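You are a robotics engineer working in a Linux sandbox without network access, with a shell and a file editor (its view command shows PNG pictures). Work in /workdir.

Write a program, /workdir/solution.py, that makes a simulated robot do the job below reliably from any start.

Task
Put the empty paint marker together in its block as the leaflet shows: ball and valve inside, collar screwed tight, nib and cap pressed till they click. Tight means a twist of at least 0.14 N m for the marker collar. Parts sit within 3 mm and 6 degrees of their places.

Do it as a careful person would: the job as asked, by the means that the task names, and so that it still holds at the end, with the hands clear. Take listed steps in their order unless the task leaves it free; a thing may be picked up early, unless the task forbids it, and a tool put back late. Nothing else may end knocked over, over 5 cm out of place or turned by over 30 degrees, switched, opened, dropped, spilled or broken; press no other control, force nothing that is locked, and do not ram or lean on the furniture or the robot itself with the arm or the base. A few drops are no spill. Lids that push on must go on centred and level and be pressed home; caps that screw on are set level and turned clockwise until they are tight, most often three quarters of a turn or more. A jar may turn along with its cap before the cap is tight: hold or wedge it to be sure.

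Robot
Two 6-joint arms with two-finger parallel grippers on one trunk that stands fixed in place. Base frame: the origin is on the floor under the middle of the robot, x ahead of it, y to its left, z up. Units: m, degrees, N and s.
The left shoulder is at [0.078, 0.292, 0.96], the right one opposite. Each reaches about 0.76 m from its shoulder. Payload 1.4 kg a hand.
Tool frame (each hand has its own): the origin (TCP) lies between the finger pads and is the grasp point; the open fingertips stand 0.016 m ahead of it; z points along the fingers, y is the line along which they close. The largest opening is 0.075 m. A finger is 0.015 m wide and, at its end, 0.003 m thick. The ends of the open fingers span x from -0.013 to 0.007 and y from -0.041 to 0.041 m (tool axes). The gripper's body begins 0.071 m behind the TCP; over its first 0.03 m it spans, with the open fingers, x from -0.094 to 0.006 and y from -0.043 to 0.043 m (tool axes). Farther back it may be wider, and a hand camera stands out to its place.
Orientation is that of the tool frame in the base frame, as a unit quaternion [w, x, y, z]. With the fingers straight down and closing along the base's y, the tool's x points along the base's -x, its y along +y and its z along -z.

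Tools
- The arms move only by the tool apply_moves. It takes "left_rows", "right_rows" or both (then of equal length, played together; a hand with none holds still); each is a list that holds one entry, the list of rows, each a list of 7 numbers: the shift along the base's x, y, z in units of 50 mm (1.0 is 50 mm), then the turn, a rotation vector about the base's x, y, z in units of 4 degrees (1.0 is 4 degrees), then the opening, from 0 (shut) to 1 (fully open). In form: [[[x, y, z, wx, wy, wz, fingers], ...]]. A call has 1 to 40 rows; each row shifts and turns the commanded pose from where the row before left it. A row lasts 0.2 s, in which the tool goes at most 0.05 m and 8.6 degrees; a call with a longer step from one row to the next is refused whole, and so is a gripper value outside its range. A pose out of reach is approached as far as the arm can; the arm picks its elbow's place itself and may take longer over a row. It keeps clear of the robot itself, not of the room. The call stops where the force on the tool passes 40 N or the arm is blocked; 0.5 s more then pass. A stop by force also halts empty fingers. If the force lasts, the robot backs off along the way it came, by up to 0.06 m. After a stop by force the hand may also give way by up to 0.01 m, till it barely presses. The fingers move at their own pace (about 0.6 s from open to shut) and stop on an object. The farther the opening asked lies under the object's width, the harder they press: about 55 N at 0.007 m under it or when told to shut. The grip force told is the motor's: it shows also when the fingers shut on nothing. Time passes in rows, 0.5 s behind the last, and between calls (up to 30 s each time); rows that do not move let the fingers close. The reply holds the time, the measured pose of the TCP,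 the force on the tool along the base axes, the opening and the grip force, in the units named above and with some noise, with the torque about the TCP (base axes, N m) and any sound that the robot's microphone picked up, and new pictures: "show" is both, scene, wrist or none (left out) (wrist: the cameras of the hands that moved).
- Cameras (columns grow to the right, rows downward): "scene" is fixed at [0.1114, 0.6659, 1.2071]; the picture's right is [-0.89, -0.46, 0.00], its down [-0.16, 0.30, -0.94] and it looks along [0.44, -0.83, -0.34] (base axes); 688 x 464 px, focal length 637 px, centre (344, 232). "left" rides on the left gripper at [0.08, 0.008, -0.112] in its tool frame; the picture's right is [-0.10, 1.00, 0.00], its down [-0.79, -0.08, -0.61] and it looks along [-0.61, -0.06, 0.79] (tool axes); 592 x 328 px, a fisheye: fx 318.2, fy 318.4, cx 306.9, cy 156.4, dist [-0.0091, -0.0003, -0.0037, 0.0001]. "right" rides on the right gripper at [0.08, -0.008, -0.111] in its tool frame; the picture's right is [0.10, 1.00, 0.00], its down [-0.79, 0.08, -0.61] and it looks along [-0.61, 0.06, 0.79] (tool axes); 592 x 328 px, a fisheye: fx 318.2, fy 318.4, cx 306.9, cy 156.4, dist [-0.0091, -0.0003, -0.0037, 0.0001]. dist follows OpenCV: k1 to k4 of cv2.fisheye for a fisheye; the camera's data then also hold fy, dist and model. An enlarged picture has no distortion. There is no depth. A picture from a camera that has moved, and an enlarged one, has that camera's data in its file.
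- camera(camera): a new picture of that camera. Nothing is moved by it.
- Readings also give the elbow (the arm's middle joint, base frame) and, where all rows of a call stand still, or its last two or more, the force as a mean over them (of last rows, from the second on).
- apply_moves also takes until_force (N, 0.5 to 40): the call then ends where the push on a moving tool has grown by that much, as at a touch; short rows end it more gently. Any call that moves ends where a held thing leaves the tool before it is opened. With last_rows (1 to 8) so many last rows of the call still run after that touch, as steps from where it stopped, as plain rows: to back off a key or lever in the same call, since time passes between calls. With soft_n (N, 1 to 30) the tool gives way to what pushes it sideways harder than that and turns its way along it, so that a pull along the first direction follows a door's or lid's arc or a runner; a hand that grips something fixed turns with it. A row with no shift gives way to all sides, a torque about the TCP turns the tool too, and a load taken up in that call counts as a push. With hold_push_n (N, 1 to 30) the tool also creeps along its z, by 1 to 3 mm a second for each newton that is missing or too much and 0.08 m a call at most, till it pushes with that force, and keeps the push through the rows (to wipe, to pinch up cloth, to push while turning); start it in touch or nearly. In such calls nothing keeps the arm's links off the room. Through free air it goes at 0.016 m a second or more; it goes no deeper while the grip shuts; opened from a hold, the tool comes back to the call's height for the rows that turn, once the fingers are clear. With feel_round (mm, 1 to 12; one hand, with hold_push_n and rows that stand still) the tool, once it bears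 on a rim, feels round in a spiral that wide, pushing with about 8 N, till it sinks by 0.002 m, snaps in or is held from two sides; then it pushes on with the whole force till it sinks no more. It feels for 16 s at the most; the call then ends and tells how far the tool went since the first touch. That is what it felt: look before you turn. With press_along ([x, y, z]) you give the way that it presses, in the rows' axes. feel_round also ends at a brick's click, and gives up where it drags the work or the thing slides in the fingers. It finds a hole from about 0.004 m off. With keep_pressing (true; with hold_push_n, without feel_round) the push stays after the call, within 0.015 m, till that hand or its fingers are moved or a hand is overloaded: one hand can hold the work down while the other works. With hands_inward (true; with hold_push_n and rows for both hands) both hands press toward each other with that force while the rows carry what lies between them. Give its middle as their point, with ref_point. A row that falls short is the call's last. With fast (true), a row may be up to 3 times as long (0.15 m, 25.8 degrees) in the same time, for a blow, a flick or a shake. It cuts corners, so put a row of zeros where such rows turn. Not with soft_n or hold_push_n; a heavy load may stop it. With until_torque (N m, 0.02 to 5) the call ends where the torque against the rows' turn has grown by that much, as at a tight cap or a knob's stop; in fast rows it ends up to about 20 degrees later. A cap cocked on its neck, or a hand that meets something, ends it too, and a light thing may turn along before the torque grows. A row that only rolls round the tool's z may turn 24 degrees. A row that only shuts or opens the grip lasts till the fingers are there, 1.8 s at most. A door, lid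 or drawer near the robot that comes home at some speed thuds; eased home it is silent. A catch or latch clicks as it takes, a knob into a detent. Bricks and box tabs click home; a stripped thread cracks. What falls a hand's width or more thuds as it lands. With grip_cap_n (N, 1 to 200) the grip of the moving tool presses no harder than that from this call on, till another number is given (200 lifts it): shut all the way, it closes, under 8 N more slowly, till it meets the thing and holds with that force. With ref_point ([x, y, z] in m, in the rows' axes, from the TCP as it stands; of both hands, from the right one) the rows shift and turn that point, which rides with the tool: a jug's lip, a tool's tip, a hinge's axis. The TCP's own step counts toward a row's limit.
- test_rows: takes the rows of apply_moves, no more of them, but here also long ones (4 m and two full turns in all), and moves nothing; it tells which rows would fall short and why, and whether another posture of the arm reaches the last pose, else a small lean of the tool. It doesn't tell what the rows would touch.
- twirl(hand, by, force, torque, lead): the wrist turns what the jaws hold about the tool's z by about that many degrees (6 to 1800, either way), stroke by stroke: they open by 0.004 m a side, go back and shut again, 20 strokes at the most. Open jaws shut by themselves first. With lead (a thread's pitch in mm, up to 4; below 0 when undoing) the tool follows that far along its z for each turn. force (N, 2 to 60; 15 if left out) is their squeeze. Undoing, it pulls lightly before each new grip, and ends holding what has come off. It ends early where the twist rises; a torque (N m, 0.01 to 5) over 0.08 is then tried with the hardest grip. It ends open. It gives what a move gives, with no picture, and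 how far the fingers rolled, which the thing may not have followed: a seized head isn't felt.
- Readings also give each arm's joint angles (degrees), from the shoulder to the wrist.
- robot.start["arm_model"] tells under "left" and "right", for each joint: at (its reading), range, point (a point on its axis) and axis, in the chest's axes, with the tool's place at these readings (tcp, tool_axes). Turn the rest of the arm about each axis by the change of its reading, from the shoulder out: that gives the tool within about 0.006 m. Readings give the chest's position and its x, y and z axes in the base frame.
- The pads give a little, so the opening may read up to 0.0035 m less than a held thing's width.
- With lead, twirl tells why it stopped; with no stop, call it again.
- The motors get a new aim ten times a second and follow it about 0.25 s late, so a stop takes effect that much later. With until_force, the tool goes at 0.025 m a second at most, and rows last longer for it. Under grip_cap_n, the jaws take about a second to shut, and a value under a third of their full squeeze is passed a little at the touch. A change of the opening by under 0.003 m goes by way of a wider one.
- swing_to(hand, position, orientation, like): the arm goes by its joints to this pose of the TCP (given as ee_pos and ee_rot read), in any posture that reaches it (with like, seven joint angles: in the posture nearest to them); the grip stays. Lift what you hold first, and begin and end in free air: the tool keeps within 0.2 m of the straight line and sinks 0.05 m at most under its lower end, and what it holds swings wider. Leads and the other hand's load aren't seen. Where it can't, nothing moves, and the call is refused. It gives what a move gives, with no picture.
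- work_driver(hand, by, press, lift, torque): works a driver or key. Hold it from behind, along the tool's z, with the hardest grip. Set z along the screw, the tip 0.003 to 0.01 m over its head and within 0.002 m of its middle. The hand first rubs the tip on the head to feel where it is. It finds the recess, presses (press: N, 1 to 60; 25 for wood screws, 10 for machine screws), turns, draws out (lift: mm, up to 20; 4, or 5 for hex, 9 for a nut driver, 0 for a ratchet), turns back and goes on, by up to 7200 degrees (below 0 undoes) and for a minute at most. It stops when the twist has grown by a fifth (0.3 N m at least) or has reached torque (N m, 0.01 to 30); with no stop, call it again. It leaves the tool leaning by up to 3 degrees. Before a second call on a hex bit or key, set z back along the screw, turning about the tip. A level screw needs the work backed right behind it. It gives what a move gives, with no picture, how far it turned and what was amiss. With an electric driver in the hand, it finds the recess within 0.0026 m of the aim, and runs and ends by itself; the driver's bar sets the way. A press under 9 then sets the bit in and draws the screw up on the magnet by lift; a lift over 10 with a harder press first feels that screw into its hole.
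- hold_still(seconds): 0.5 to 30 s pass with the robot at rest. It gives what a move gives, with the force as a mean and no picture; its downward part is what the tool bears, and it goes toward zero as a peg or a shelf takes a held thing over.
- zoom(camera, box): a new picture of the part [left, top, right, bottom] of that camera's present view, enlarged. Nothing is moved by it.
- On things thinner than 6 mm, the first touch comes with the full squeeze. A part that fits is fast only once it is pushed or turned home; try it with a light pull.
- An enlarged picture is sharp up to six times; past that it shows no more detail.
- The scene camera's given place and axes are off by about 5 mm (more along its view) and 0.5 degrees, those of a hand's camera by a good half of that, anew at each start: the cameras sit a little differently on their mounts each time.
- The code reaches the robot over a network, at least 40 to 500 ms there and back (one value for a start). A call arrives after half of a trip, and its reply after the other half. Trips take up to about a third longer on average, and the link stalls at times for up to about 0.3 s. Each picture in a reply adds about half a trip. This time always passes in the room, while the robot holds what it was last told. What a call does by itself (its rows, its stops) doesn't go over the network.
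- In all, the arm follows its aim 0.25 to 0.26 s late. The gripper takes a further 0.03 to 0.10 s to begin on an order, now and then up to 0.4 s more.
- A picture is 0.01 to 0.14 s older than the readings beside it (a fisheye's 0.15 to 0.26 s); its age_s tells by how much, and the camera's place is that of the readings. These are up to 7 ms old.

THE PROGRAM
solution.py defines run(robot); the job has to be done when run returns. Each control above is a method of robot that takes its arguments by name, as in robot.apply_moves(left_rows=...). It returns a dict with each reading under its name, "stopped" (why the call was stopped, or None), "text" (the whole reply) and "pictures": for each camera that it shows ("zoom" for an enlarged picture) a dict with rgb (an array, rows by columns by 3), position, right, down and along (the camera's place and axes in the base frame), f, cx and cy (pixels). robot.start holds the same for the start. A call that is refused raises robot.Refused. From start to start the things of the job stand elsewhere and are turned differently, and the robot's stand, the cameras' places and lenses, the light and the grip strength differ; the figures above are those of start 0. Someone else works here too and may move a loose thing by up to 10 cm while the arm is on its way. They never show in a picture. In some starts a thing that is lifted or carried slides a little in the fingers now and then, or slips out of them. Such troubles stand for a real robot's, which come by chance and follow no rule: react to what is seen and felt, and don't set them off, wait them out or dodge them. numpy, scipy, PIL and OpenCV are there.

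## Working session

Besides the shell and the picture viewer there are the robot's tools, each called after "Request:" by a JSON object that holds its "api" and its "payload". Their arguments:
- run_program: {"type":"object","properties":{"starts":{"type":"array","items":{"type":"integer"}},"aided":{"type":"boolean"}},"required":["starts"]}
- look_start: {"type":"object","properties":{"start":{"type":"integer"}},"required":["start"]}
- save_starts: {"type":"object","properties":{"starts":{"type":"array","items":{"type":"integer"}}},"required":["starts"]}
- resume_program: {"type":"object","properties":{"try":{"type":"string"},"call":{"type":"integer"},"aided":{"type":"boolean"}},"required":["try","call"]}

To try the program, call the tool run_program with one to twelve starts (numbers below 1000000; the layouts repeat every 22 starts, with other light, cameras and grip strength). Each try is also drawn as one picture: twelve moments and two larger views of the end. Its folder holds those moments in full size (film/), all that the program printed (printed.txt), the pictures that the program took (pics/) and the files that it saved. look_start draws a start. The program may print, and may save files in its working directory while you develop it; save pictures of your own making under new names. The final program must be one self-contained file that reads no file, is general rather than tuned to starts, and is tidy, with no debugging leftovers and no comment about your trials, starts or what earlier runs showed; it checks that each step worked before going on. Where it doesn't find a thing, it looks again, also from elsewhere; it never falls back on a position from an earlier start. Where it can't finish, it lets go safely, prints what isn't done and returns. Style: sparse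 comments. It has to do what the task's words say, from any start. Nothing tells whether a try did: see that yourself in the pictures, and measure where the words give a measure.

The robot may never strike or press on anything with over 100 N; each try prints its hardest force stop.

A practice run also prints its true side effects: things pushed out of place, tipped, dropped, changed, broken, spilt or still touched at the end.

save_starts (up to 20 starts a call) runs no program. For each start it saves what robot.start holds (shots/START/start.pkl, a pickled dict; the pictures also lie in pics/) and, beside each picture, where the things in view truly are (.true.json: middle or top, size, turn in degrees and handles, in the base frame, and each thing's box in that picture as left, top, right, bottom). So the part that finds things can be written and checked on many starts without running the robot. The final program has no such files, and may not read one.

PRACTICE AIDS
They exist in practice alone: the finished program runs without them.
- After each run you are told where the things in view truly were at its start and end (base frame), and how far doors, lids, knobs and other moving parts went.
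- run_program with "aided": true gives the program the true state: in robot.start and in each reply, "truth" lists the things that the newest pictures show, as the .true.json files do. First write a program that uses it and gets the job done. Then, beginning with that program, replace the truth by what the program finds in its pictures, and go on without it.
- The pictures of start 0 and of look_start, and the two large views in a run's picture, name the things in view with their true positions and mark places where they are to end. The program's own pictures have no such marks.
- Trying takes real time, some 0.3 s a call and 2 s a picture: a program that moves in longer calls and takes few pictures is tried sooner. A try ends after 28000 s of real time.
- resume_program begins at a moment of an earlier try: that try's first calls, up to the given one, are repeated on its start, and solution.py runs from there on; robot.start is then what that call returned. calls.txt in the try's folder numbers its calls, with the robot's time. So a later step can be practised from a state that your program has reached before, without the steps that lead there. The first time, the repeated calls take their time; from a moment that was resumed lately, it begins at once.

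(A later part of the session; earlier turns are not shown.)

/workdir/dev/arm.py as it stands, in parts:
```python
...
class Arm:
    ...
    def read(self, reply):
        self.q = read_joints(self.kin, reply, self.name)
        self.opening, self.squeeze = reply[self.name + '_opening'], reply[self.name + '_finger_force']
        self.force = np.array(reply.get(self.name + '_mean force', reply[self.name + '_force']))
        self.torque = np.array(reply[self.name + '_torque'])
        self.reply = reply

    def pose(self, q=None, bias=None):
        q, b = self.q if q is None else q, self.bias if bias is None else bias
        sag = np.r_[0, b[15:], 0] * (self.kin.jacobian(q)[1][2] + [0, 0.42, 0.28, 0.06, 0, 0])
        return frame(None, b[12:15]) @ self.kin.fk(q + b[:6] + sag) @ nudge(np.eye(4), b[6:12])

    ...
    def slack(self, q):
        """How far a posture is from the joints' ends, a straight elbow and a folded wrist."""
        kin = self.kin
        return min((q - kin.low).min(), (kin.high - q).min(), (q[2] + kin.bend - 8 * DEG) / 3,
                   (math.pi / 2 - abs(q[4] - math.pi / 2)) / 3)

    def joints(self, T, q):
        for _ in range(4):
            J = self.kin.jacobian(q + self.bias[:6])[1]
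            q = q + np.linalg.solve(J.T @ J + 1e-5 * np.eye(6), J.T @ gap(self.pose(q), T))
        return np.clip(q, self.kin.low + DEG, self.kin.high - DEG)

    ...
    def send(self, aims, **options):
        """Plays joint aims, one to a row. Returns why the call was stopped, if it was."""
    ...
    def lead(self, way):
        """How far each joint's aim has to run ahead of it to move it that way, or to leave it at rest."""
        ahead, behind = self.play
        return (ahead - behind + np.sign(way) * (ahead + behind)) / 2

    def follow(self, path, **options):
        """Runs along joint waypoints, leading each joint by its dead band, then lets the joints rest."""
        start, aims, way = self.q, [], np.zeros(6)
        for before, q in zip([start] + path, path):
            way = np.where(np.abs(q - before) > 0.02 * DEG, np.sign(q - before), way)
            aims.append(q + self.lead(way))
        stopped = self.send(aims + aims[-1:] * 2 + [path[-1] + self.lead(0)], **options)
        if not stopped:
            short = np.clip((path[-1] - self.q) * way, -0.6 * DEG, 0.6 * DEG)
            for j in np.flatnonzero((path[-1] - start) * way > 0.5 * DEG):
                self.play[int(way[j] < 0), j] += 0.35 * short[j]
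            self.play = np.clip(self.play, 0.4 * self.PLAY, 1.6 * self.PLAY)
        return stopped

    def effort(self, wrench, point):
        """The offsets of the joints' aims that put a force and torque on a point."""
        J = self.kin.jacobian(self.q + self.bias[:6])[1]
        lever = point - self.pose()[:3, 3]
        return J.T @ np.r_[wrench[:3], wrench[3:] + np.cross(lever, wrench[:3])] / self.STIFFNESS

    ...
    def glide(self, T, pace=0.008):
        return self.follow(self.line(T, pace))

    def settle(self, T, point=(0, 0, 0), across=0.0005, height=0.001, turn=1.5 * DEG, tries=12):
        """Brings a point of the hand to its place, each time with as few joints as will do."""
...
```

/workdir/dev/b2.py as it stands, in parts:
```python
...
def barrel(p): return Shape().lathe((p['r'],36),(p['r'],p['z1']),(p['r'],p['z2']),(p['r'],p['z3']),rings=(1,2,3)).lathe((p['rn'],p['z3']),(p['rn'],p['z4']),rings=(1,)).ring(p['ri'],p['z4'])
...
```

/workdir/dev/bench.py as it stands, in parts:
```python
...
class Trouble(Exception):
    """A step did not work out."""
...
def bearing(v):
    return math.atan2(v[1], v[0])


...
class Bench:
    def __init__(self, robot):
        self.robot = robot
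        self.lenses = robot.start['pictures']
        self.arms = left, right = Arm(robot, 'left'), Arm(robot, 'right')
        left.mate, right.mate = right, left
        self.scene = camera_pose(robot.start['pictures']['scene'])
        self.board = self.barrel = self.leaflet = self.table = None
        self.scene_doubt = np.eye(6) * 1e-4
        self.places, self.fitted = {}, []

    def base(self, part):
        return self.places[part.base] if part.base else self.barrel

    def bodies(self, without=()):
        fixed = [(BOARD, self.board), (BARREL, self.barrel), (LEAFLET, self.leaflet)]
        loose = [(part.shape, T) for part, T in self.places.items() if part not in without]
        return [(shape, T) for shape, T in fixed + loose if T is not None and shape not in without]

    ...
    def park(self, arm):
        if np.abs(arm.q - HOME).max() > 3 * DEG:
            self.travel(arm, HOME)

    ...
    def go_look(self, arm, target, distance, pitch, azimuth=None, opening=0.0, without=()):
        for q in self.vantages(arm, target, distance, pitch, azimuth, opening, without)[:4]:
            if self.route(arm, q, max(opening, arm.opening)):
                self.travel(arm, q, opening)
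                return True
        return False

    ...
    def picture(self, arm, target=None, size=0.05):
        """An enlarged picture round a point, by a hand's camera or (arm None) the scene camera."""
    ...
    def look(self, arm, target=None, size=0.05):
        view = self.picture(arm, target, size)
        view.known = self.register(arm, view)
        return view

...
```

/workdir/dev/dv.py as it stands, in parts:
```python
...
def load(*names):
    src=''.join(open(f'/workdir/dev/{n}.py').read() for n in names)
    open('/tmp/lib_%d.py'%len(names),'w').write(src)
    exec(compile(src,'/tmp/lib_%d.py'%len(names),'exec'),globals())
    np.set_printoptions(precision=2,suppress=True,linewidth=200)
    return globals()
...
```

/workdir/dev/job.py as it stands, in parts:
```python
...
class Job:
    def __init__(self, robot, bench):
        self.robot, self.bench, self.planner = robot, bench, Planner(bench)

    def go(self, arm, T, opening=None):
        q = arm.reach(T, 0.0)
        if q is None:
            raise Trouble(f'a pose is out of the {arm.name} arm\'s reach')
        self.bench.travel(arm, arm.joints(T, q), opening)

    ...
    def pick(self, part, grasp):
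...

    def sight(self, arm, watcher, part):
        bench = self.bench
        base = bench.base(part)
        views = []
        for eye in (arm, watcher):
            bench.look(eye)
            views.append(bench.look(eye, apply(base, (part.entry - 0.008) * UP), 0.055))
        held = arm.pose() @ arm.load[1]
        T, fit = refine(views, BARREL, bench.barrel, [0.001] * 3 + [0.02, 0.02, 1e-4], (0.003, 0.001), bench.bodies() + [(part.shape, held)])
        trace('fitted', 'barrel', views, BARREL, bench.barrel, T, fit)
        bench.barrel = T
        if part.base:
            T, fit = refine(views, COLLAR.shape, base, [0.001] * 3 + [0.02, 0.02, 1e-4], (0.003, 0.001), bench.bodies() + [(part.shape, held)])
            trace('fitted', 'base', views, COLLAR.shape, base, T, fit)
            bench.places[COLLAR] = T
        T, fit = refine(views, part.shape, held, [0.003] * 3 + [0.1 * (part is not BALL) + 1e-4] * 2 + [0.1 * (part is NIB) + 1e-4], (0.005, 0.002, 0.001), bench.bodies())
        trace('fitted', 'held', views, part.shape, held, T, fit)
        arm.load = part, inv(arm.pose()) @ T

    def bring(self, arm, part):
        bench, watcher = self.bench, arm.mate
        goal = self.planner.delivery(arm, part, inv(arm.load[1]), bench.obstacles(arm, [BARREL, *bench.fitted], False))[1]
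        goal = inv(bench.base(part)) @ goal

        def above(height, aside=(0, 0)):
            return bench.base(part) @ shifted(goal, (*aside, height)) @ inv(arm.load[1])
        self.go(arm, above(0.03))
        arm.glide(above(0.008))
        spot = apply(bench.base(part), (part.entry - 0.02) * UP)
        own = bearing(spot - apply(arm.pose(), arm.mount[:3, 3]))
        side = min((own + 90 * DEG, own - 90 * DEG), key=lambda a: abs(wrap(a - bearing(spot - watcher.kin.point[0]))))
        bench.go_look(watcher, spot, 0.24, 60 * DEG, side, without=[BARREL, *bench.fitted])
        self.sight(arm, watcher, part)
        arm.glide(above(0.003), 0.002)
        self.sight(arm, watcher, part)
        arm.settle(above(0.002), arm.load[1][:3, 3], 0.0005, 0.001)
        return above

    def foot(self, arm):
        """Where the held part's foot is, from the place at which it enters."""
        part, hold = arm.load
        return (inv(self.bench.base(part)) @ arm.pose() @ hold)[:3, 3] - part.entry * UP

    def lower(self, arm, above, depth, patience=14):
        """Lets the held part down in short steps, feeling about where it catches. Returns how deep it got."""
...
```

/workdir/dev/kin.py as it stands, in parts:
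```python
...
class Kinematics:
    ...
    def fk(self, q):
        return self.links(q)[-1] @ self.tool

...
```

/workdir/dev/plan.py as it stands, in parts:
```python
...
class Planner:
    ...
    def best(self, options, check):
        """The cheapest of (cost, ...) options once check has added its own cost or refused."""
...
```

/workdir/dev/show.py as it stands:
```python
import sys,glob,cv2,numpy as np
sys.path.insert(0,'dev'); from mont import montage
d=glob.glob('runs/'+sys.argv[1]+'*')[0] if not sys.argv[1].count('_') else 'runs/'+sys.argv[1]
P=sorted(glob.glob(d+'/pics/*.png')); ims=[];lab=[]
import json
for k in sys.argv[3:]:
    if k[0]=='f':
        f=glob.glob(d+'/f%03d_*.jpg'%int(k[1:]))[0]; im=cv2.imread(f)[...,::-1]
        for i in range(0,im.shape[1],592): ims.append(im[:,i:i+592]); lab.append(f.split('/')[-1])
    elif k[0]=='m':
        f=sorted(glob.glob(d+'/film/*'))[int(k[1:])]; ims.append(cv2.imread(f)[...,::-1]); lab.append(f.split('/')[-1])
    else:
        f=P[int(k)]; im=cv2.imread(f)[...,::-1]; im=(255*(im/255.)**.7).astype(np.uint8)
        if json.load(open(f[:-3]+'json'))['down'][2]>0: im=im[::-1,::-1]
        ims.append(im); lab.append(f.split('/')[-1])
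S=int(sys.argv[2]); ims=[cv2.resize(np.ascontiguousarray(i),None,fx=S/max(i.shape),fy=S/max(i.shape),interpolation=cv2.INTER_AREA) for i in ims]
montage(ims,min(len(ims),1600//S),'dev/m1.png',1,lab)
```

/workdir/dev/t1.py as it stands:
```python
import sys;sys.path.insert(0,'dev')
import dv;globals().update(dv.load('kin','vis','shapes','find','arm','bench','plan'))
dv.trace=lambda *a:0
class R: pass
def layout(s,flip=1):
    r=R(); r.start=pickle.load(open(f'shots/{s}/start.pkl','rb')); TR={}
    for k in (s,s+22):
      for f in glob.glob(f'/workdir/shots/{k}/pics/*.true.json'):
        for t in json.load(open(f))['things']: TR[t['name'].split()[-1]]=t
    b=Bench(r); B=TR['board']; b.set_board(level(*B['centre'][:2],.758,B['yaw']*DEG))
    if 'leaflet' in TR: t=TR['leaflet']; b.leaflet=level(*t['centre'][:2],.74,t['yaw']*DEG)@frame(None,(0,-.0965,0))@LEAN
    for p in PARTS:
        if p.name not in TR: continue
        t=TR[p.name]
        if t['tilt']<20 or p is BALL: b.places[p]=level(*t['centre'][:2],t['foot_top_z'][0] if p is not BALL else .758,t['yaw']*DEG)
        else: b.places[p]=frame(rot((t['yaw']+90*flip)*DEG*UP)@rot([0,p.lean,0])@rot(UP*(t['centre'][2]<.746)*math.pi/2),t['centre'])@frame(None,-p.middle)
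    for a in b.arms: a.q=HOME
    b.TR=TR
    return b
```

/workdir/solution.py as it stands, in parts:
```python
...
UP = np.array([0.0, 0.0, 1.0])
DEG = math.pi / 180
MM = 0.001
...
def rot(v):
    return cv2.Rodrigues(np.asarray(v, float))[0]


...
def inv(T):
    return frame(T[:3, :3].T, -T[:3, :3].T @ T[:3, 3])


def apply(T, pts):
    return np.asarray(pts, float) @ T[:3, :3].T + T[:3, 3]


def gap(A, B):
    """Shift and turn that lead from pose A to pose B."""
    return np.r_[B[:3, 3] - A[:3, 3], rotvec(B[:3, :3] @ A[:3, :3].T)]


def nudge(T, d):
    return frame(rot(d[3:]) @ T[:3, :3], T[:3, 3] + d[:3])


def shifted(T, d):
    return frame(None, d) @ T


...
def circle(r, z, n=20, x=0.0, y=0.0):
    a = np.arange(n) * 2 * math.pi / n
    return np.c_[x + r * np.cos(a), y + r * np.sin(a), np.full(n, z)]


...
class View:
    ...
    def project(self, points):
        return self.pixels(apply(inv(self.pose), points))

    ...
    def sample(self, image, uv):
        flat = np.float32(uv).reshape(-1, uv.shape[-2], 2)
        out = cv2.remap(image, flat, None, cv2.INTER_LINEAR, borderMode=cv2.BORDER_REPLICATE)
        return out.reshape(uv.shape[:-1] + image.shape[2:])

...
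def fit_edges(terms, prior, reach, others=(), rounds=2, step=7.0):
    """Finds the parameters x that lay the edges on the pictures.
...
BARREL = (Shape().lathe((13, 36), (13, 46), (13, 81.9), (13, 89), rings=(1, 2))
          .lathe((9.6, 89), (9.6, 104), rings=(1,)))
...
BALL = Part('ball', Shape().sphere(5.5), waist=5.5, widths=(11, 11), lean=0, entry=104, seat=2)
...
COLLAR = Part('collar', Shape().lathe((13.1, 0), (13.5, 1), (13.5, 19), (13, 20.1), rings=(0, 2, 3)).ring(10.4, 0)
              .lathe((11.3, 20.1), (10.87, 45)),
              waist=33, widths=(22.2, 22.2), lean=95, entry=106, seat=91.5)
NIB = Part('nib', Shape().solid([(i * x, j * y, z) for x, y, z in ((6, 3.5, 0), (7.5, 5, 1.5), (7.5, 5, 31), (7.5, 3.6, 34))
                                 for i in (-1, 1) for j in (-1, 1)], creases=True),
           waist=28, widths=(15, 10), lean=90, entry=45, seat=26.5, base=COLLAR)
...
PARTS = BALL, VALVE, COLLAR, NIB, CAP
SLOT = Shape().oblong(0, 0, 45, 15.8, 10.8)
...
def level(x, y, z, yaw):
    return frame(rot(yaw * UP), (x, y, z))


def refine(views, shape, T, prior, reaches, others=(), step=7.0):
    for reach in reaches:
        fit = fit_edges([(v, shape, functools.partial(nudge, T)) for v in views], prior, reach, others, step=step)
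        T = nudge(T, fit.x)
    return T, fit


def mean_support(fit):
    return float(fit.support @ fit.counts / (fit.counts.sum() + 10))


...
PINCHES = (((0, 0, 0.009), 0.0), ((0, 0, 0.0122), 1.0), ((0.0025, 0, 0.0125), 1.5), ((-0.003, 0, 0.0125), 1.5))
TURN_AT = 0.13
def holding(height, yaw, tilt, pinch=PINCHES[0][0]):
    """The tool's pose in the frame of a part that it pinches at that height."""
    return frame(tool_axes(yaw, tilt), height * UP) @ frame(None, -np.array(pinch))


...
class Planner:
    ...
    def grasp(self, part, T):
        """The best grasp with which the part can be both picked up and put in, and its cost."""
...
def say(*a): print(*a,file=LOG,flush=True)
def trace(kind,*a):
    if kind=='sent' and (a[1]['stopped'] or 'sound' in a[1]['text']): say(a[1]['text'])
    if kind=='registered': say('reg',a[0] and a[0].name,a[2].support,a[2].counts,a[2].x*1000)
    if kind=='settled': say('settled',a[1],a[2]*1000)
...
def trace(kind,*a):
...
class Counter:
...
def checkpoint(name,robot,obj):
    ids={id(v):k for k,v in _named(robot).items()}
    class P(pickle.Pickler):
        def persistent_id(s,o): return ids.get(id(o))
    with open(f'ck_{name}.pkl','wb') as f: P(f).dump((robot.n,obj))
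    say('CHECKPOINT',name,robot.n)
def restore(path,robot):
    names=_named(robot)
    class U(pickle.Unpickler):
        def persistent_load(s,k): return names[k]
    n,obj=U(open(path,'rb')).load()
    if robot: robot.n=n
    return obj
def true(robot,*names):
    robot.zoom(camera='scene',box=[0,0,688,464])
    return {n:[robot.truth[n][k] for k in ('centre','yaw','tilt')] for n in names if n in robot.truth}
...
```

```bash
cd /workdir && python - <<'E'
s=open('dev/bench.py').read()
s=s.replace("self.places, self.fitted = {}, []","self.places, self.fitted = {}, {}")
s=s.replace("return self.places[part.base] if part.base else self.barrel","return self.barrel @ self.fitted[part.base] if part.base else self.barrel")
s=s.replace("""        loose = [(part.shape, T) for part, T in self.places.items() if part not in without]
""","""        parts = [*self.places.items()] + [(part, self.barrel @ T) for part, T in self.fitted.items()]
        loose = [(part.shape, T) for part, T in parts if part not in without]
""")
open('dev/bench.py','w').write(s)
s=open('dev/job.py').read()
a=s.index("    def sight(self"); b=s.index("    def bring(self")
s=s[:a]+'''    def watch(self, eyes, height):
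        """Pictures of the marker at that height, with which the barrel's lean in its block is brought up to date."""
        bench, views = self.bench, []
        for eye in eyes:
            bench.look(eye)
            views.append(bench.look(eye, apply(bench.barrel, height * UP), 0.055))
        rigid = [(BARREL, np.eye(4))] + [(COLLAR.shape, bench.fitted.get(COLLAR))] * (COLLAR in self.done)
        terms = [(view, shape, lambda x, T=T: nudge(bench.barrel, x) @ T) for view in views for shape, T in rigid]
        held = [(arm.load[0].shape, arm.pose() @ arm.load[1]) for arm in bench.arms if arm.load]
        for reach in (0.004, 0.001):
            fit = fit_edges(terms, [0.0007] * 3 + [0.02, 0.02, 1e-4], reach, bench.bodies() + held)
            bench.barrel = nudge(bench.barrel, fit.x)
        return views

    def gauge(self, part, eyes):
        """Measures where a part sits in the marker. Returns how far above its seat, or None if it is not there."""
        bench = self.bench
        views = self.watch(eyes, bench.fitted[part][2, 3] + 0.02)
        T, fit = refine(views, part.shape, bench.barrel @ bench.fitted[part], [0.0005, 0.0005, 0.003, 0.03, 0.03, 1e-4],
                        (0.004, 0.001), bench.bodies())
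        trace('fitted', 'gauge', views, part.shape, bench.barrel, T, fit)
        if mean_support(fit) < 0.45:
            return None
        bench.fitted[part] = inv(bench.barrel) @ T
        return (inv(bench.base(part)) @ T)[2, 3] - part.seat

    def sight(self, arm):
        part, hold = arm.load
        held = arm.pose() @ hold
        views = self.watch((arm, arm.mate), held[2, 3] - self.bench.barrel[2, 3])
        held = arm.pose() @ hold
        T, fit = refine(views, part.shape, held, [0.003] * 3 + [0.1 * (part is not BALL) + 1e-4] * 2 + [0.1 * (part is NIB) + 1e-4], (0.005, 0.002, 0.001), self.bench.bodies())
        trace('fitted', 'held', views, part.shape, held, T, fit)
        arm.load = part, inv(arm.pose()) @ T

'''+s[b:]
s=s.replace("self.sight(arm, watcher, part)","self.sight(arm)")
s=s.replace("robot, bench, Planner(bench)\n","robot, bench, Planner(bench)\n        self.done = []\n")
s+='''
    def swing(self, arm, poses, rest=True):
        path = [arm.q]
        for T in poses:
            path.append(arm.joints(T, path[-1]))
        stopped = arm.follow(path[1:], rest)
        if stopped:
            raise Trouble(f'the {arm.name} arm was stopped: {stopped}')

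    def screw(self):
        """Runs the collar down with a grip that slips early, then tightens it by the measured twist."""
        bench = self.bench
        holder, grip, turner, tilt, first, last = self.planner.twist()
        bench.park(turner)
        back = -(bench.barrel @ grip)[:3, 2]
        self.go(holder, shifted(bench.barrel @ grip, 0.04 * back), 0.042)
        for distance in (0.015, 0):
            bench.look(holder)
            holder.glide(shifted(bench.barrel @ grip, distance * back), 0.004)
        holder.settle(bench.barrel @ grip, (0, 0, 0.0105), 0.0007, 0.003)
        holder.grip(0.0, 55)

        def arc(a, b, step):
            return [bench.barrel @ holding(TURN_AT, y, tilt) for y in np.linspace(a, b, int(abs(b - a) / step) + 2)[1:]]
        self.go(turner, shifted(arc(first, first, 1)[0], 0.04 * UP), 0.034)
        bench.look(turner)
        turner.glide(arc(first, first, 1)[0])
        idle, spent, firm, tight = [], 0.0, 0.0, False
        while not tight:
            above = self.gauge(COLLAR, [turner])
            if above is None or spent > 5 * 2 * math.pi:
                raise Trouble('the collar does not run down its thread')
            turner.settle(arc(first, first, 1)[0], PINCHES[0][0], 0.001, 0.0025)
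            yaw = first
            if above > 0.0004 and spent < 3.3 * 2 * math.pi:
                turner.grip(0.0, 14)
                self.swing(turner, arc(first, last, 7 * DEG), False)
                idle.append(turner.torque[2])
                yaw = last
            else:
                turner.grip(0.0, 42)
                twist = 0.0
                while yaw > last and not tight:
                    step = (8 if twist < 0.1 else 3) * DEG
                    self.swing(turner, arc(yaw, yaw - step, 4.1 * DEG), False)
                    yaw, twist = yaw - step, turner.torque[2] - np.median(idle or [0.1])
                    firm = firm + step if twist > 0.17 else 0.0
                    tight = twist > 0.28 or firm > 20 * DEG
                    trace('note', 'twist', twist, holder.torque[2])
            spent += first - yaw
            turner.relax(0.034)
            if not tight:
                self.swing(turner, arc(yaw, first, 7.5 * DEG))
        turner.glide(shifted(turner.pose(), 0.04 * UP))
        holder.relax(0.042)
        holder.glide(shifted(holder.pose(), 0.04 * back))
        self.done.append(COLLAR)
        trace('note', 'collar above', self.gauge(COLLAR, bench.arms), idle)

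    def find_slot(self, arm):
        bench = self.bench
        bench.park(arm.mate)
        top = apply(bench.base(NIB), NIB.entry * UP)
        bench.go_look(arm, top, 0.21, 25 * DEG, without=[BARREL, *bench.fitted])
        self.watch([arm], 0.11)
        view = bench.picture(arm, top, 0.025)
        disc = np.vstack([circle(r, 45, 72) for r in np.arange(5, 10.1, 0.5)]) * MM
        tone = view.sample(view.soft, view.project(apply(bench.base(NIB), disc)))
        rim = np.median(tone[-72:], 0)
        odd = np.minimum(np.abs(np.log((tone + 4) / (rim + 4))).mean(1), 0.4)
        yaws = np.arange(0, 180, 2) * DEG
        scores = [np.corrcoef(odd, (np.abs(disc @ rot(yaw * UP))[:, :2] < [0.0079, 0.0054]).all(1))[0, 1] for yaw in yaws]
        T0 = bench.base(NIB) @ level(0, 0, 0, yaws[np.argmax(scores)])
        T, fit = refine([view], SLOT, T0, [0.0003] * 3 + [1e-3, 1e-3, 0.1], (0.001,), step=4.0)
        trace('fitted', 'slot', [view], SLOT, T0, T, fit)
        trace('note', 'slot', max(scores), bearing(T[:3, 0]) / DEG)
        bench.fitted[COLLAR] = bench.fitted[COLLAR] @ level(0, 0, 0, gap(bench.base(NIB), T)[5])
'''
open('dev/job.py','w').write(s)
s=open('dev/arm.py').read()
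s=s.replace("def follow(self, path, **options):","def follow(self, path, rest=True):")
s=s.replace("""[path[-1] + self.lead(0)], **options)
        if not stopped:""","""[path[-1] + self.lead(0)] * rest)
        if rest and not stopped:""")
s+='''
    def relax(self, opening):
        """Takes the strain out of the joints, then opens the fingers."""
        self.send([self.q + self.lead(0)])
        self.grip(opening, 200)
'''
open('dev/arm.py','w').write(s)
E
cat > dev/e11.py <<'E'
def run(robot):
    robot=Counter(robot); J=restore('/workdir/runs/016_start1/ck_collar.pkl',robot); b=J.bench; J.done=[]
    b.fitted={p:inv(b.barrel)@b.places.pop(p) for p in b.fitted}
    J.screw(); say(true(robot,'collar','barrel'),robot.last['clock'])
    J.find_slot(b.arms[0])
    checkpoint('tight',robot,J)
    for part in PARTS[3:]:
        cost,g=J.planner.grasp(part,b.places[part]); say('##',part.name,cost,g.arm.name,g.hold[:3].ravel(),g.gape,g.away)
        J.pick(part,g); a=g.arm; w=a.mate
        above=J.bring(a,part)
        checkpoint(part.name,robot,J)
        J.lower(a,above,part.entry-part.seat+.003)
        a.grip(0,55); q=a.q; T=a.pose()@a.load[1]; spot=T[:3,3]; b.picture(w,spot,.05)
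        for F in range(4,41,4):
            if F==4: push=a.effort(np.array([0,0,-1.,0,0,0]),spot)
            st=a.send([q+a.lead(0)+push*F]*3)
            say('press',F,J.foot(a)*1000,a.force,true(robot,part.name),[k for k in a.reply if not k.startswith(('left','right','chest'))] if F==4 else '')
            if st or 'click' in a.reply['text']: say(a.reply['text'][-300:],a.reply.keys()); break
        a.send([q+a.lead(0)]*2); a.relax(g.width+.012); a.load=None
        b.fitted[part]=inv(b.barrel)@T; a.glide(shifted(a.pose(),.04*UP)); say('above',J.gauge(part,b.arms),true(robot,'nib','cap','collar'))
E
cat dev/{kin,vis,shapes,find,arm,bench,plan,job,dbg,e11}.py > solution.py
```

```text
(no output)
```

Request:
{"api": "resume_program", "payload": {"try": "016_start1", "call": 169, "aided": true}}

```text
start 1: the program crashed; ended at 537 s after 157 calls; force stops 0; side effects: none; picture: runs/019_start1/film.png
truly, at the start (base frame, m): mixing ball middle [0.541, -0.152, 0.763], turned -167.0 degrees; marker valve middle [0.554, -0.002, 0.775], turned -96.0 degrees; marker collar middle [0.489, -0.114, 0.78], turned 100.0 degrees; felt nib middle [0.529, 0.082, 0.775], turned -86.0 degrees; jumbo marker cap middle [0.453, 0.168, 0.782], turned 101.0 degrees; empty marker barrel middle [0.51, 0.04, 0.81], turned -90.0 degrees; marker filling board middle [0.51, 0.04, 0.767], turned -90.0 degrees
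truly, at the end (base frame, m): marker valve middle [0.509, 0.04, 0.857], turned -150.0 degrees; marker collar middle [0.509, 0.04, 0.871], turned 125.0 degrees; felt nib middle [0.529, 0.081, 0.775], turned -86.0 degrees; jumbo marker cap middle [0.453, 0.167, 0.782], turned 101.0 degrees; empty marker barrel middle [0.509, 0.04, 0.81], turned -92.0 degrees; marker filling board middle [0.51, 0.039, 0.767], turned -90.0 degrees; paint marker leaflet middle [0.77, 0.161, 0.873], turned -102.0 degrees
Traceback (most recent call last):
  File "solution.py", line 1396, in run
    J.screw(); say(true(robot,'collar','barrel'),robot.last['clock'])
                                                 ~~~~~~~~~~^^^^^^^^^
KeyError: 'clock'
```

```bash
cd /workdir; for d in runs/019*; do echo == $d; grep -v "^reg\|^settled" $d/log.txt | cut -c1-200; done
```

```text
== runs/019_start1
twist cost 3.547630623645393
fit 1 gauge [  -0.04   -0.47   98.03    1.36    0.38 -149.09] [0.89] [230.]
fit 2 gauge [  -0.28   -0.92   97.08    1.63    1.21 -149.08] [0.88] [232.]
fit 3 gauge [   0.25   -0.78   96.38    0.93    0.91 -149.09] [0.88] [230.]
fit 4 gauge [   0.34   -0.85   95.49    0.87    1.23 -149.09] [0.88] [231.]
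fit 5 gauge [   0.37   -0.91   94.98    0.7     1.13 -149.09] [0.89] [231.]
fit 6 gauge [   0.45   -0.63   94.2     0.35    0.76 -149.09] [0.88] [231.]
fit 7 gauge [   0.75   -0.68   93.22    0.14    0.94 -149.09] [0.9] [231.]
fit 8 gauge [   0.56   -0.74   92.6     0.61    0.92 -149.09] [0.88] [232.]
fit 9 gauge [   0.9    -0.61   91.79    0.11    0.76 -149.09] [0.88] [231.]
twist 0.055 -0.04
twist 0.034999999999999996 -0.04
twist 0.015000000000000006 -0.01
twist 0.034999999999999996 0.0
twist 0.0049999999999999975 -0.03
twist 0.045000000000000005 -0.06
twist 0.025 -0.04
twist 0.034999999999999996 -0.05
twist 0.034999999999999996 -0.07
twist 0.015000000000000006 -0.03
twist 0.055 -0.01
twist 0.034999999999999996 -0.02
twist -0.0049999999999999975 -0.01
twist -0.025 0.0
fit 10 gauge [   0.96   -2.17   91.09   -0.23    3.28 -149.06] [0.9] [234.]
twist 0.0049999999999999975 -0.01
twist 0.0049999999999999975 -0.02
twist 0.0049999999999999975 -0.02
twist 0.034999999999999996 -0.02
twist 0.045000000000000005 -0.04
twist 0.025 -0.06
twist 0.055 -0.01
twist 0.015000000000000006 -0.03
twist 0.0049999999999999975 -0.01
twist 0.055 -0.03
twist 0.045000000000000005 -0.03
twist 0.025 -0.06
twist 0.095 -0.12
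twist 0.165 -0.21
fit 11 gauge [   1.28   -2.5    90.48   -0.44    3.81 -149.04] [0.87] [232.]
twist 0.195 -0.22
twist 0.21500000000000002 -0.23
twist 0.295 -0.29
fit 12 gauge [  -0.25   -0.92   90.39   -0.01    1.07 -149.09] [0.88 0.48] [220. 209.]
collar above -0.0011036253591838185 [np.float64(0.04), np.float64(0.06), np.float64(0.06), np.float64(0.07), np.float64(0.05), np.float64(0.05), np.float64(0.06), np.float64(0.04)]
```

```bash
cd /workdir && python - <<'E'
s=open('dev/job.py').read()
s=s.replace("""lambda x, T=T: nudge(bench.barrel, x) @ T)""","""lambda x, T=T: nudge(bench.board, x) @ T)""")
s=s.replace("""        for reach in (0.004, 0.001):
            fit = fit_edges(terms, [0.0007] * 3 + [0.02, 0.02, 1e-4], reach, bench.bodies() + held)
            bench.barrel = nudge(bench.barrel, fit.x)
""","""        fit = fit_edges(terms, [0.0002, 0.0002, 0.0001, 0.008, 0.008, 1e-4], 0.005, bench.bodies() + held, 3)
        bench.barrel = nudge(bench.board, fit.x)
        trace('note', 'watch', fit.x * 1000, fit.support)
""")
s=s.replace("""        T, fit = refine(views, part.shape, bench.barrel @ bench.fitted[part], [0.0005, 0.0005, 0.003, 0.03, 0.03, 1e-4],
                        (0.004, 0.001), bench.bodies())""","""        upright = bench.barrel @ level(0, 0, bench.fitted[part][2, 3], bearing(bench.fitted[part][:, 0]))
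        T, fit = refine(views, part.shape, upright, [0.0001, 0.0001, 0.003, 0.003, 0.003, 1e-4], (0.004,), bench.bodies())""")
open('dev/job.py','w').write(s)
E
sed -i "s/,robot.last\['clock'\]//" dev/e11.py
cat dev/{kin,vis,shapes,find,arm,bench,plan,job,dbg,e11}.py > solution.py
```

```text
(no output)
```

Request:
{"api": "resume_program", "payload": {"try": "016_start1", "call": 169, "aided": true}}

```text
start 1: the program ran to its end; ended at 714 s after 287 calls; force stops 0; side effects: none; picture: runs/020_start1/film.png
truly, at the start (base frame, m): mixing ball middle [0.541, -0.152, 0.763], turned -167.0 degrees; marker valve middle [0.554, -0.002, 0.775], turned -96.0 degrees; marker collar middle [0.489, -0.114, 0.78], turned 100.0 degrees; felt nib middle [0.529, 0.082, 0.775], turned -86.0 degrees; jumbo marker cap middle [0.453, 0.168, 0.782], turned 101.0 degrees; empty marker barrel middle [0.51, 0.04, 0.81], turned -90.0 degrees; marker filling board middle [0.51, 0.04, 0.767], turned -90.0 degrees
truly, at the end (base frame, m): marker valve middle [0.51, 0.039, 0.857], turned -151.0 degrees; marker collar middle [0.51, 0.039, 0.871], turned 123.0 degrees; felt nib middle [0.51, 0.039, 0.895], turned -57.0 degrees; jumbo marker cap middle [0.509, 0.039, 0.894], turned 105.0 degrees; empty marker barrel middle [0.51, 0.039, 0.81], turned -94.0 degrees; marker filling board middle [0.51, 0.04, 0.767], turned -90.0 degrees; paint marker leaflet middle [0.77, 0.161, 0.873], turned -102.0 degrees
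```

```bash
cd /workdir; for d in runs/020*; do echo == $d; grep -v "^reg\|^settled\|^twist -\?0.0\|^watch" $d/log.txt | cut -c1-200; done
```

```text
== runs/020_start1
twist cost 3.547630623645393
fit 1 gauge [   0.48    0.14   98.12   -0.2    -0.34 -149.1 ] [0.85] [230.]
fit 2 gauge [   0.22    0.31   97.38    0.21   -0.48 -149.1 ] [0.87] [231.]
fit 3 gauge [  -0.18   -0.07   96.66    0.66   -0.02 -149.1 ] [0.88] [232.]
fit 4 gauge [  -0.2    -0.36   95.91    0.47    0.23 -149.1 ] [0.89] [231.]
fit 5 gauge [  -0.25   -0.25   95.14    0.56    0.22 -149.1 ] [0.89] [232.]
fit 6 gauge [   0.17   -0.14   94.38   -0.11    0.12 -149.1 ] [0.89] [231.]
fit 7 gauge [   0.47   -0.77   93.56   -0.61    0.83 -149.1 ] [0.88] [232.]
fit 8 gauge [   0.29   -0.31   92.92   -0.21    0.36 -149.1 ] [0.89] [234.]
fit 9 gauge [   0.49   -0.85   92.06   -0.7     0.98 -149.1 ] [0.88] [234.]
fit 10 gauge [   0.15   -1.05   91.58   -0.28    1.3  -149.09] [0.88] [235.]
twist 0.12000000000000001 -0.1
twist 0.14 -0.16
twist 0.12000000000000001 -0.17
twist 0.18 -0.22
twist 0.19 -0.24
twist 0.24 -0.23
fit 11 gauge [   1.14   -0.85   90.96   -1.69    1.3  -149.08] [0.85] [232.]
twist 0.3 -0.34
fit 12 gauge [   0.16    0.62   90.9    -0.26   -1.09 -149.09] [0.51 0.79] [198. 214.]
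collar above -0.00060238599031745 [np.float64(0.11), np.float64(0.04), np.float64(0.03), np.float64(0.09), np.float64(0.03), np.float64(0.03), np.float64(0.05), np.float64(0.07), np.float64(0.06)]
{'collar': [[0.51, 0.039, 0.871], 125.0, 0], 'barrel': [[0.51, 0.039, 0.81], -92.0, 0]}
fit 13 slot [ 0.07  0.09 -0.12 -0.01  0.    0.71] [0.99] [118.]
slot 0.958013415117081 124.39186822554842
CHECKPOINT tight 310
## nib 2.3245682365573788 left [-0.64 -0.    0.77 -0.01  0.    1.   -0.    0.   -0.77  0.   -0.64  0.03] 0.026000000000000002 [-0.03  0.42  0.91]
fit 14 recheck [ 0.08  0.67  0.66 -0.11 -0.13 -0.13] [0.9] [146.]
fit 15 recheck [ 0.12  0.97  0.1   0.15 -0.09 -0.03] [0.84] [201.]
gripped nib 0.0091 29.5
fit 16 held [ 2.63  0.03  0.92  0.18 -0.   -0.1 ] [0.63 0.92] [77. 81.]
fit 17 held [ 0.08 -0.52 -0.28 -0.11 -0.16  0.54] [0.63 0.83] [77. 89.]
CHECKPOINT nib 348
lower 0 [-0.12 -0.65 -0.42] [0. 0.] [ 0.7  0.4 -0.3]
lower 0 [-0.71 -0.46 -3.68] [0. 0.] [-1.7 -0.3 -1. ]
lower 0 [-0.17 -0.65 -5.9 ] [0. 0.] [ 0.5  0.4 -0.5]
lower 0 [ -0.03   0.27 -13.19] [0. 0.] [-1.8  0.9 -1.1]
lower 0 [ -1.19  -1.3  -14.83] [0. 0.] [-1.2  0.   0.1]
lower 0 [ -1.16  -1.08 -14.88] [0. 0.] [-1.3  0.2  0.1]
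lower 1 [ -0.94  -0.15 -15.96] [0.81 0.75] [-0.2  0.  -0.6]
lower 0 [ -0.78  -0.4  -16.26] [0. 0.] [-2.   0.4 -0.1]
lower 1 [ -0.75  -0.79 -16.33] [0.54 0.28] [-1.2  1.   0.9]
lower 2 [ -0.75  -0.69 -16.08] [1.07 0.83] [-1.4  0.6  1. ]
lower 3 [ -0.01   0.36 -15.94] [1.59 1.32] [0.6 0.7 0.4]
press 4 [  0.43   1.03 -17.2 ] [-0.53  0.14  1.67] {'nib': [[0.51, 0.04, 0.895], -55.0, 0]} ['stopped', 'text', 'clock', 'truth', 'pictures']
press 8 [  2.05  -0.56 -18.65] [-1.11  0.17  5.39] {'nib': [[0.51, 0.04, 0.894], -55.0, 0]} 
press 12 [  3.39   0.91 -20.43] [0.07 0.09 9.43] {'nib': [[0.51, 0.04, 0.894], -55.0, 0]} 
clock: 608.1
left_ee_pos: [0.5056, 0.0504, 0.9107]
left_ee_rot: [0.36, 0.424, 0.804, -0.209]
left_force: [-0.2, 0.0, 3.6]
left_mean force: [-0.25, -0.11, 13.47]
left_torque: [0.17, 0.07, 0.04]
left_opening: 0.0088
left_finger_force: 53.0
left_joint angles: [22.8, 27.5, 0.0, 96.6, 12.6, 64.2, -22.3]
left_elbow: [0.191, 0.2448, 1.1939]
right_ee_pos: [0.4063, -0.0093, 0.9786]
right_ee_rot: [0.379, -0.301, 0.864, 0.137]
right_force: [-0.3, 0.0, -0.1]
right_mean force: [0.61, 0.67, -0.02]
right_torque: [-0.02, -0.01, -0.01]
right_opening: 0.0
right_finger_force: 41.0
right_joint angles: [40.2, 8.1, 0.0, 106.7, 17.8, 90.9, 1.4]
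right_elbow: [0.1041, -0.2629, 1.221]
left joints allow a turn about the tool's z of: [90.0, -140.0]
chest position: [-0.0003, 0.0001, 0.96]
chest axes: [[1.0, 0.0, 0.0001], [0.0, 1.0, 0.0], [-0.0001, 0.0, 1.0]]
stops so far: 1
stopped in row 3 (left hand): the arm was blocked; the commanded pose is now the measured one
press 16 [  0.98  -0.53 -17.21] [-0.25 -0.11 13.47] {'nib': [[0.51, 0.04, 0.895], -55.0, 0]} 
 -0.2629, 1.221]
left joints allow a turn about the tool's z of: [90.0, -140.0]
chest position: [-0.0003, 0.0001, 0.96]
chest axes: [[1.0, 0.0, 0.0001], [0.0, 1.0, 0.0], [-0.0001, 0.0, 1.0]]
stops so far: 1
stopped in row 3 (left hand): the arm was blocked; the commanded pose is now the measured one dict_keys(['stopped', 'text', 'clock', 'left_ee_pos', 'left_ee_rot', 'left_force', 'left_mean force', 'lef
fit 18 gauge [ -0.02  -0.43 120.24   0.03  -0.39  34.57] [0.68 0.82] [98. 82.]
above 0.002839773227738287 {'nib': [[0.51, 0.039, 0.895], -55.0, 0], 'cap': [[0.453, 0.168, 0.782], 101.0, 0], 'collar': [[0.51, 0.039, 0.871], 125.0, 0]}
## cap 1.0676359673462352 left [ 0.41  0.87 -0.29  0.    0.71 -0.5  -0.5   0.   -0.57  0.   -0.82  0.04] 0.0435 [-0.28  0.1   0.95]
fit 19 recheck [ 0.57 -0.28 -0.2   0.23  0.17  0.18] [0.9] [185.]
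fit 20 recheck [-0.35  0.18  0.33  0.05  0.06  0.34] [0.89] [198.]
gripped cap 0.0266 28.9
fit 21 held [-0.2  -0.28  0.11 -0.34  0.05 -0.  ] [0.91 0.87] [115.  77.]
fit 22 held [-0.09  0.04  0.15 -0.12 -0.04 -0.  ] [0.94 0.92] [115.  78.]
CHECKPOINT cap 424
lower 0 [ 0.83  0.64 -2.93] [0. 0.] [-0.2  0.2 -0.3]
lower 0 [ 0.05  0.72 -4.29] [0. 0.] [ 2.5 -1.2  1. ]
lower 0 [ 1.02  1.79 -7.29] [0. 0.] [ 0.3 -0.6 -0.1]
lower 0 [  1.38   0.74 -10.9 ] [0. 0.] [-0.5 -0.2  0.8]
lower 0 [  2.38   1.52 -15.4 ] [0. 0.] [ 1.2 -0.6  0.7]
lower 0 [ -0.37   0.61 -15.79] [0. 0.] [0.7 0.4 1.5]
lower 1 [ -0.52   0.11 -15.92] [ 0.26 -0.43] [-0.6  0.1  1.5]
lower 2 [ -2.47  -0.96 -15.46] [ 0.62 -0.51] [0.3 0.2 1.2]
lower 3 [ -0.42  -0.25 -15.81] [2.35 0.17] [ 0.2 -0.5  0.9]
press 4 [  0.71   0.78 -16.95] [-0.29  0.6   2.77] {'cap': [[0.509, 0.039, 0.917], 94.0, 0]} ['stopped', 'text', 'clock', 'stops so far', 'truth', 'pictures']
press 8 [  1.87   0.17 -18.09] [0.19 0.09 6.21] {'cap': [[0.509, 0.039, 0.917], 94.0, 0]} 
press 12 [  3.56   0.35 -19.45] [-0.91  0.44  9.74] {'cap': [[0.508, 0.039, 0.917], 94.0, 0]} 
press 16 [  4.76   1.56 -21.02] [-1.42  0.97 13.46] {'cap': [[0.509, 0.04, 0.917], 94.0, 0]} 
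press 20 [  5.65   1.08 -22.47] [-0.69  0.18 18.17] {'cap': [[0.509, 0.039, 0.917], 94.0, 0]} 
clock: 706.9
left_ee_pos: [0.5079, 0.0437, 0.9294]
left_ee_rot: [0.283, 0.209, 0.933, -0.075]
left_force: [0.7, -0.4, 4.7]
left_mean force: [-1.48, 0.99, 20.94]
left_torque: [0.06, 0.0, 0.03]
left_opening: 0.0262
left_finger_force: 52.2
left_joint angles: [29.8, 33.8, 0.0, 75.9, 36.2, 91.3, 4.1]
left_elbow: [0.2051, 0.2167, 1.1789]
right_ee_pos: [0.4532, -0.0536, 0.9931]
right_ee_rot: [0.345, -0.521, 0.754, 0.204]
right_force: [-0.7, 0.0, 0.2]
right_mean force: [-0.76, 0.02, -0.37]
right_torque: [-0.02, 0.03, 0.02]
right_opening: 0.0
right_finger_force: 40.8
right_joint angles: [24.9, 15.3, 0.0, 92.8, 32.4, 61.5, -34.0]
right_elbow: [0.1409, -0.2618, 1.2151]
left joints allow a turn about the tool's z of: [120.0, -110.0]
chest position: [-0.0003, 0.0001, 0.96]
chest axes: [[1.0, 0.0, 0.0001], [0.0, 1.0, 0.0], [-0.0001, 0.0, 1.0]]
stops so far: 2
stopped in row 3 (left hand): the arm was blocked; the commanded pose is now the measured one
press 24 [  0.8   -2.11 -17.73] [-1.48  0.99 20.94] {'cap': [[0.512, 0.04, 0.917], 95.0, 1]} 
0.2618, 1.2151]
left joints allow a turn about the tool's z of: [120.0, -110.0]
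chest position: [-0.0003, 0.0001, 0.96]
chest axes: [[1.0, 0.0, 0.0001], [0.0, 1.0, 0.0], [-0.0001, 0.0, 1.0]]
stops so far: 2
stopped in row 3 (left hand): the arm was blocked; the commanded pose is now the measured one dict_keys(['stopped', 'text', 'clock', 'left_ee_pos', 'left_ee_rot', 'left_force', 'left_mean force', 'lef
fit 23 gauge [  -0.31   -0.48  134.01   -0.14    0.35 -174.22] [0.31 0.32] [156. 139.]
above None {'nib': [[0.51, 0.039, 0.895], -57.0, 0], 'cap': [[0.509, 0.039, 0.894], 105.0, 0], 'collar': [[0.51, 0.039, 0.871], 123.0, 0]}
```

```bash
cd /workdir && rm -f dev/m1.png; python dev/show.py 020_start1 400 f13 f17 f18 f22 -11; ls runs/020_start1/pics | tail -30 | grep png | tr '\n' ' '
```

```text
458_zoom.png 459_zoom.png 460_zoom.png 484_zoom.png 486_zoom.png 488_zoom.png 490_zoom.png 492_zoom.png 494_zoom.png 496_zoom.png 501_zoom.png 502_zoom.png 503_zoom.png 504_zoom.png 505_zoom.png 
```

View /workdir/dev/m1.png

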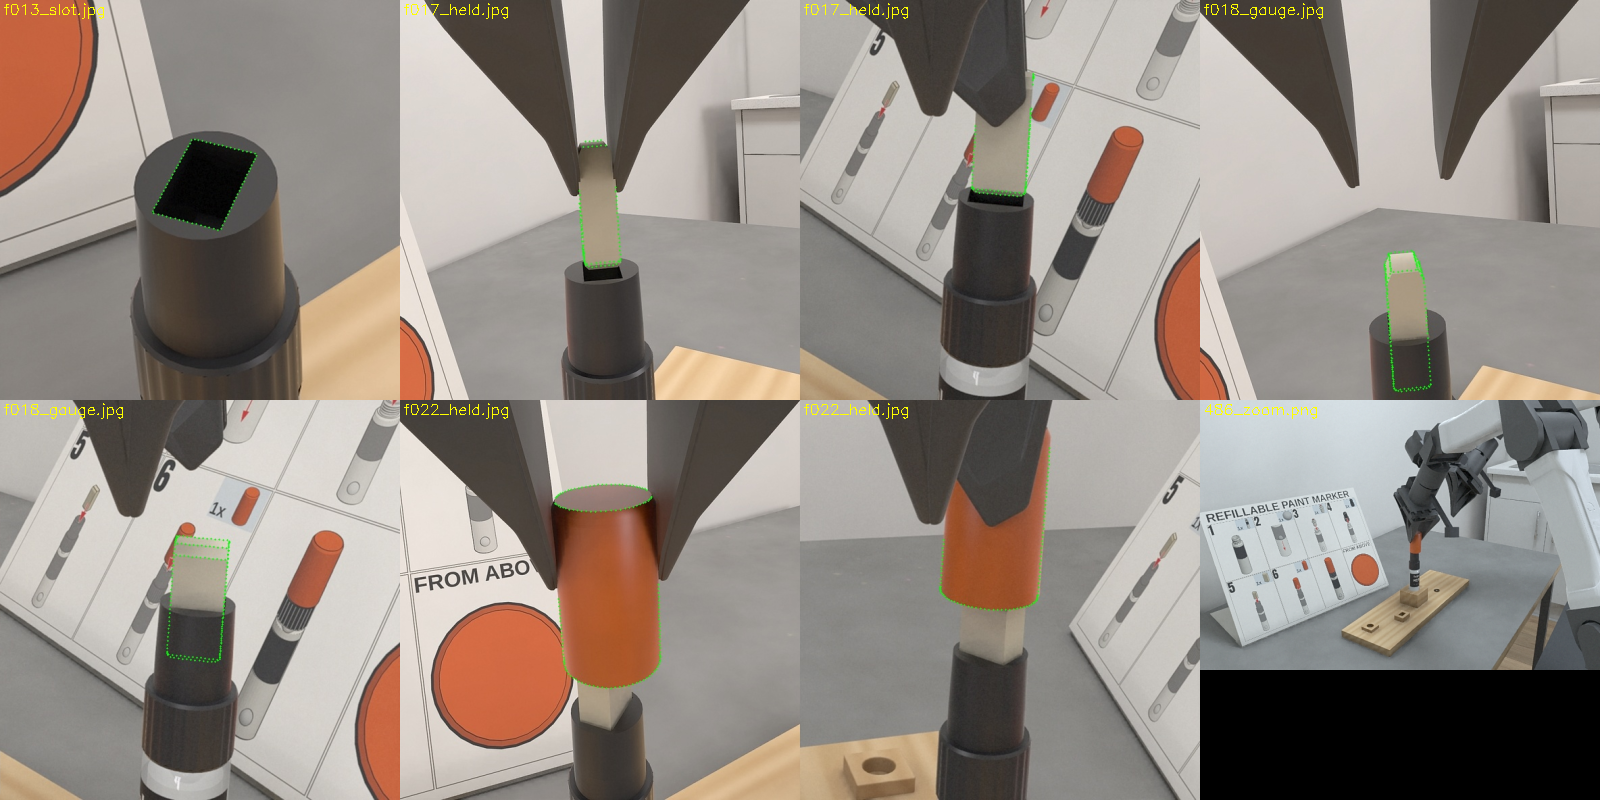

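```bash
cd /workdir && cat > dev/t4.py <<'E'
exec(open('dev/t1.py').read())
b=layout(1); a=b.arms[0]
for q,Fs in (([22.8, 27.5,96.6, 12.6, 64.2, -22.3],(12,16)),([29.8, 33.8,75.9, 36.2, 91.3, 4.1],(20,24))):
    a.q=np.array(q)*DEG
    for F in Fs:
        e=a.effort(np.array([0,0,-F,0,0,0.]),a.pose()[:3,3]); d=gap(a.kin.fk(a.q),a.kin.fk(a.q+e)); print(F,e/DEG,d[:3]*1000,np.linalg.norm(d[:3])*1000,np.linalg.norm(d[3:])/DEG)
for s in (0,1,2,4,5,6,16):
    b=layout(s); best=[]
    for a in b.arms:
      for yaw in range(0,360,15):
        for tilt in range(-30,60,3):
            T=b.barrel@holding(.15,yaw*DEG,tilt*DEG); q=a.reach(T,3*DEG)
            if q is None: continue
            a.q=q; e=a.effort(np.array([0,0,-30,0,0,0.]),b.barrel[:3,3]); d=gap(a.kin.fk(a.q),a.kin.fk(a.q+e))
            if a.slack(q+e)>0: best.append((round(np.abs(e[3:]).max()/DEG,1),tilt,a.name,list((e/DEG).round().astype(int).tolist()),round(np.linalg.norm(d[:3])*1000)))
    print(s,b.barrel[:2,3],min(best))
E
python dev/t4.py
```

```text
12 [ 0.    4.19  3.14  8.86  2.87 -0.1 ] [-47.44  28.6  -69.52] 88.88903961584033 16.39815977148083
16 [ 0.    5.58  4.19 11.81  3.83 -0.13] [-65.81  39.25 -88.74] 117.24504627349111 21.86344338624876
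20 [ 0.    7.11  5.   11.28 -0.06 -0.1 ] [-71.13  40.62 -92.62] 123.64637827799567 23.396106474647368
24 [ 0.    8.53  6.   13.54 -0.07 -0.13] [ -87.23   49.83 -106.36] 146.30145292159585 28.075313030358156
0 [0.56 0.04] (np.float64(12.0), 33, 'left', [0, 12, 7, 12, -7, 0], 169)
1 [0.51 0.04] (np.float64(4.9), 24, 'left', [0, 11, 6, 5, -5, 0], 128)
2 [ 0.56 -0.01] (np.float64(14.0), 39, 'right', [0, 12, 7, 14, -9, 0], 186)
4 [0.56 0.09] (np.float64(8.4), 30, 'left', [0, 11, 6, 8, -7, 0], 149)
5 [ 0.42 -0.09] (np.float64(0.5), 15, 'right', [0, 9, 5, 0, 0, 0], 88)
6 [0.44 0.07] (np.float64(0.5), 15, 'left', [0, 9, 5, 0, -1, 0], 93)
16 [ 0.51 -0.01] (np.float64(7.3), 30, 'right', [0, 11, 6, 7, 7, 0], 143)
```

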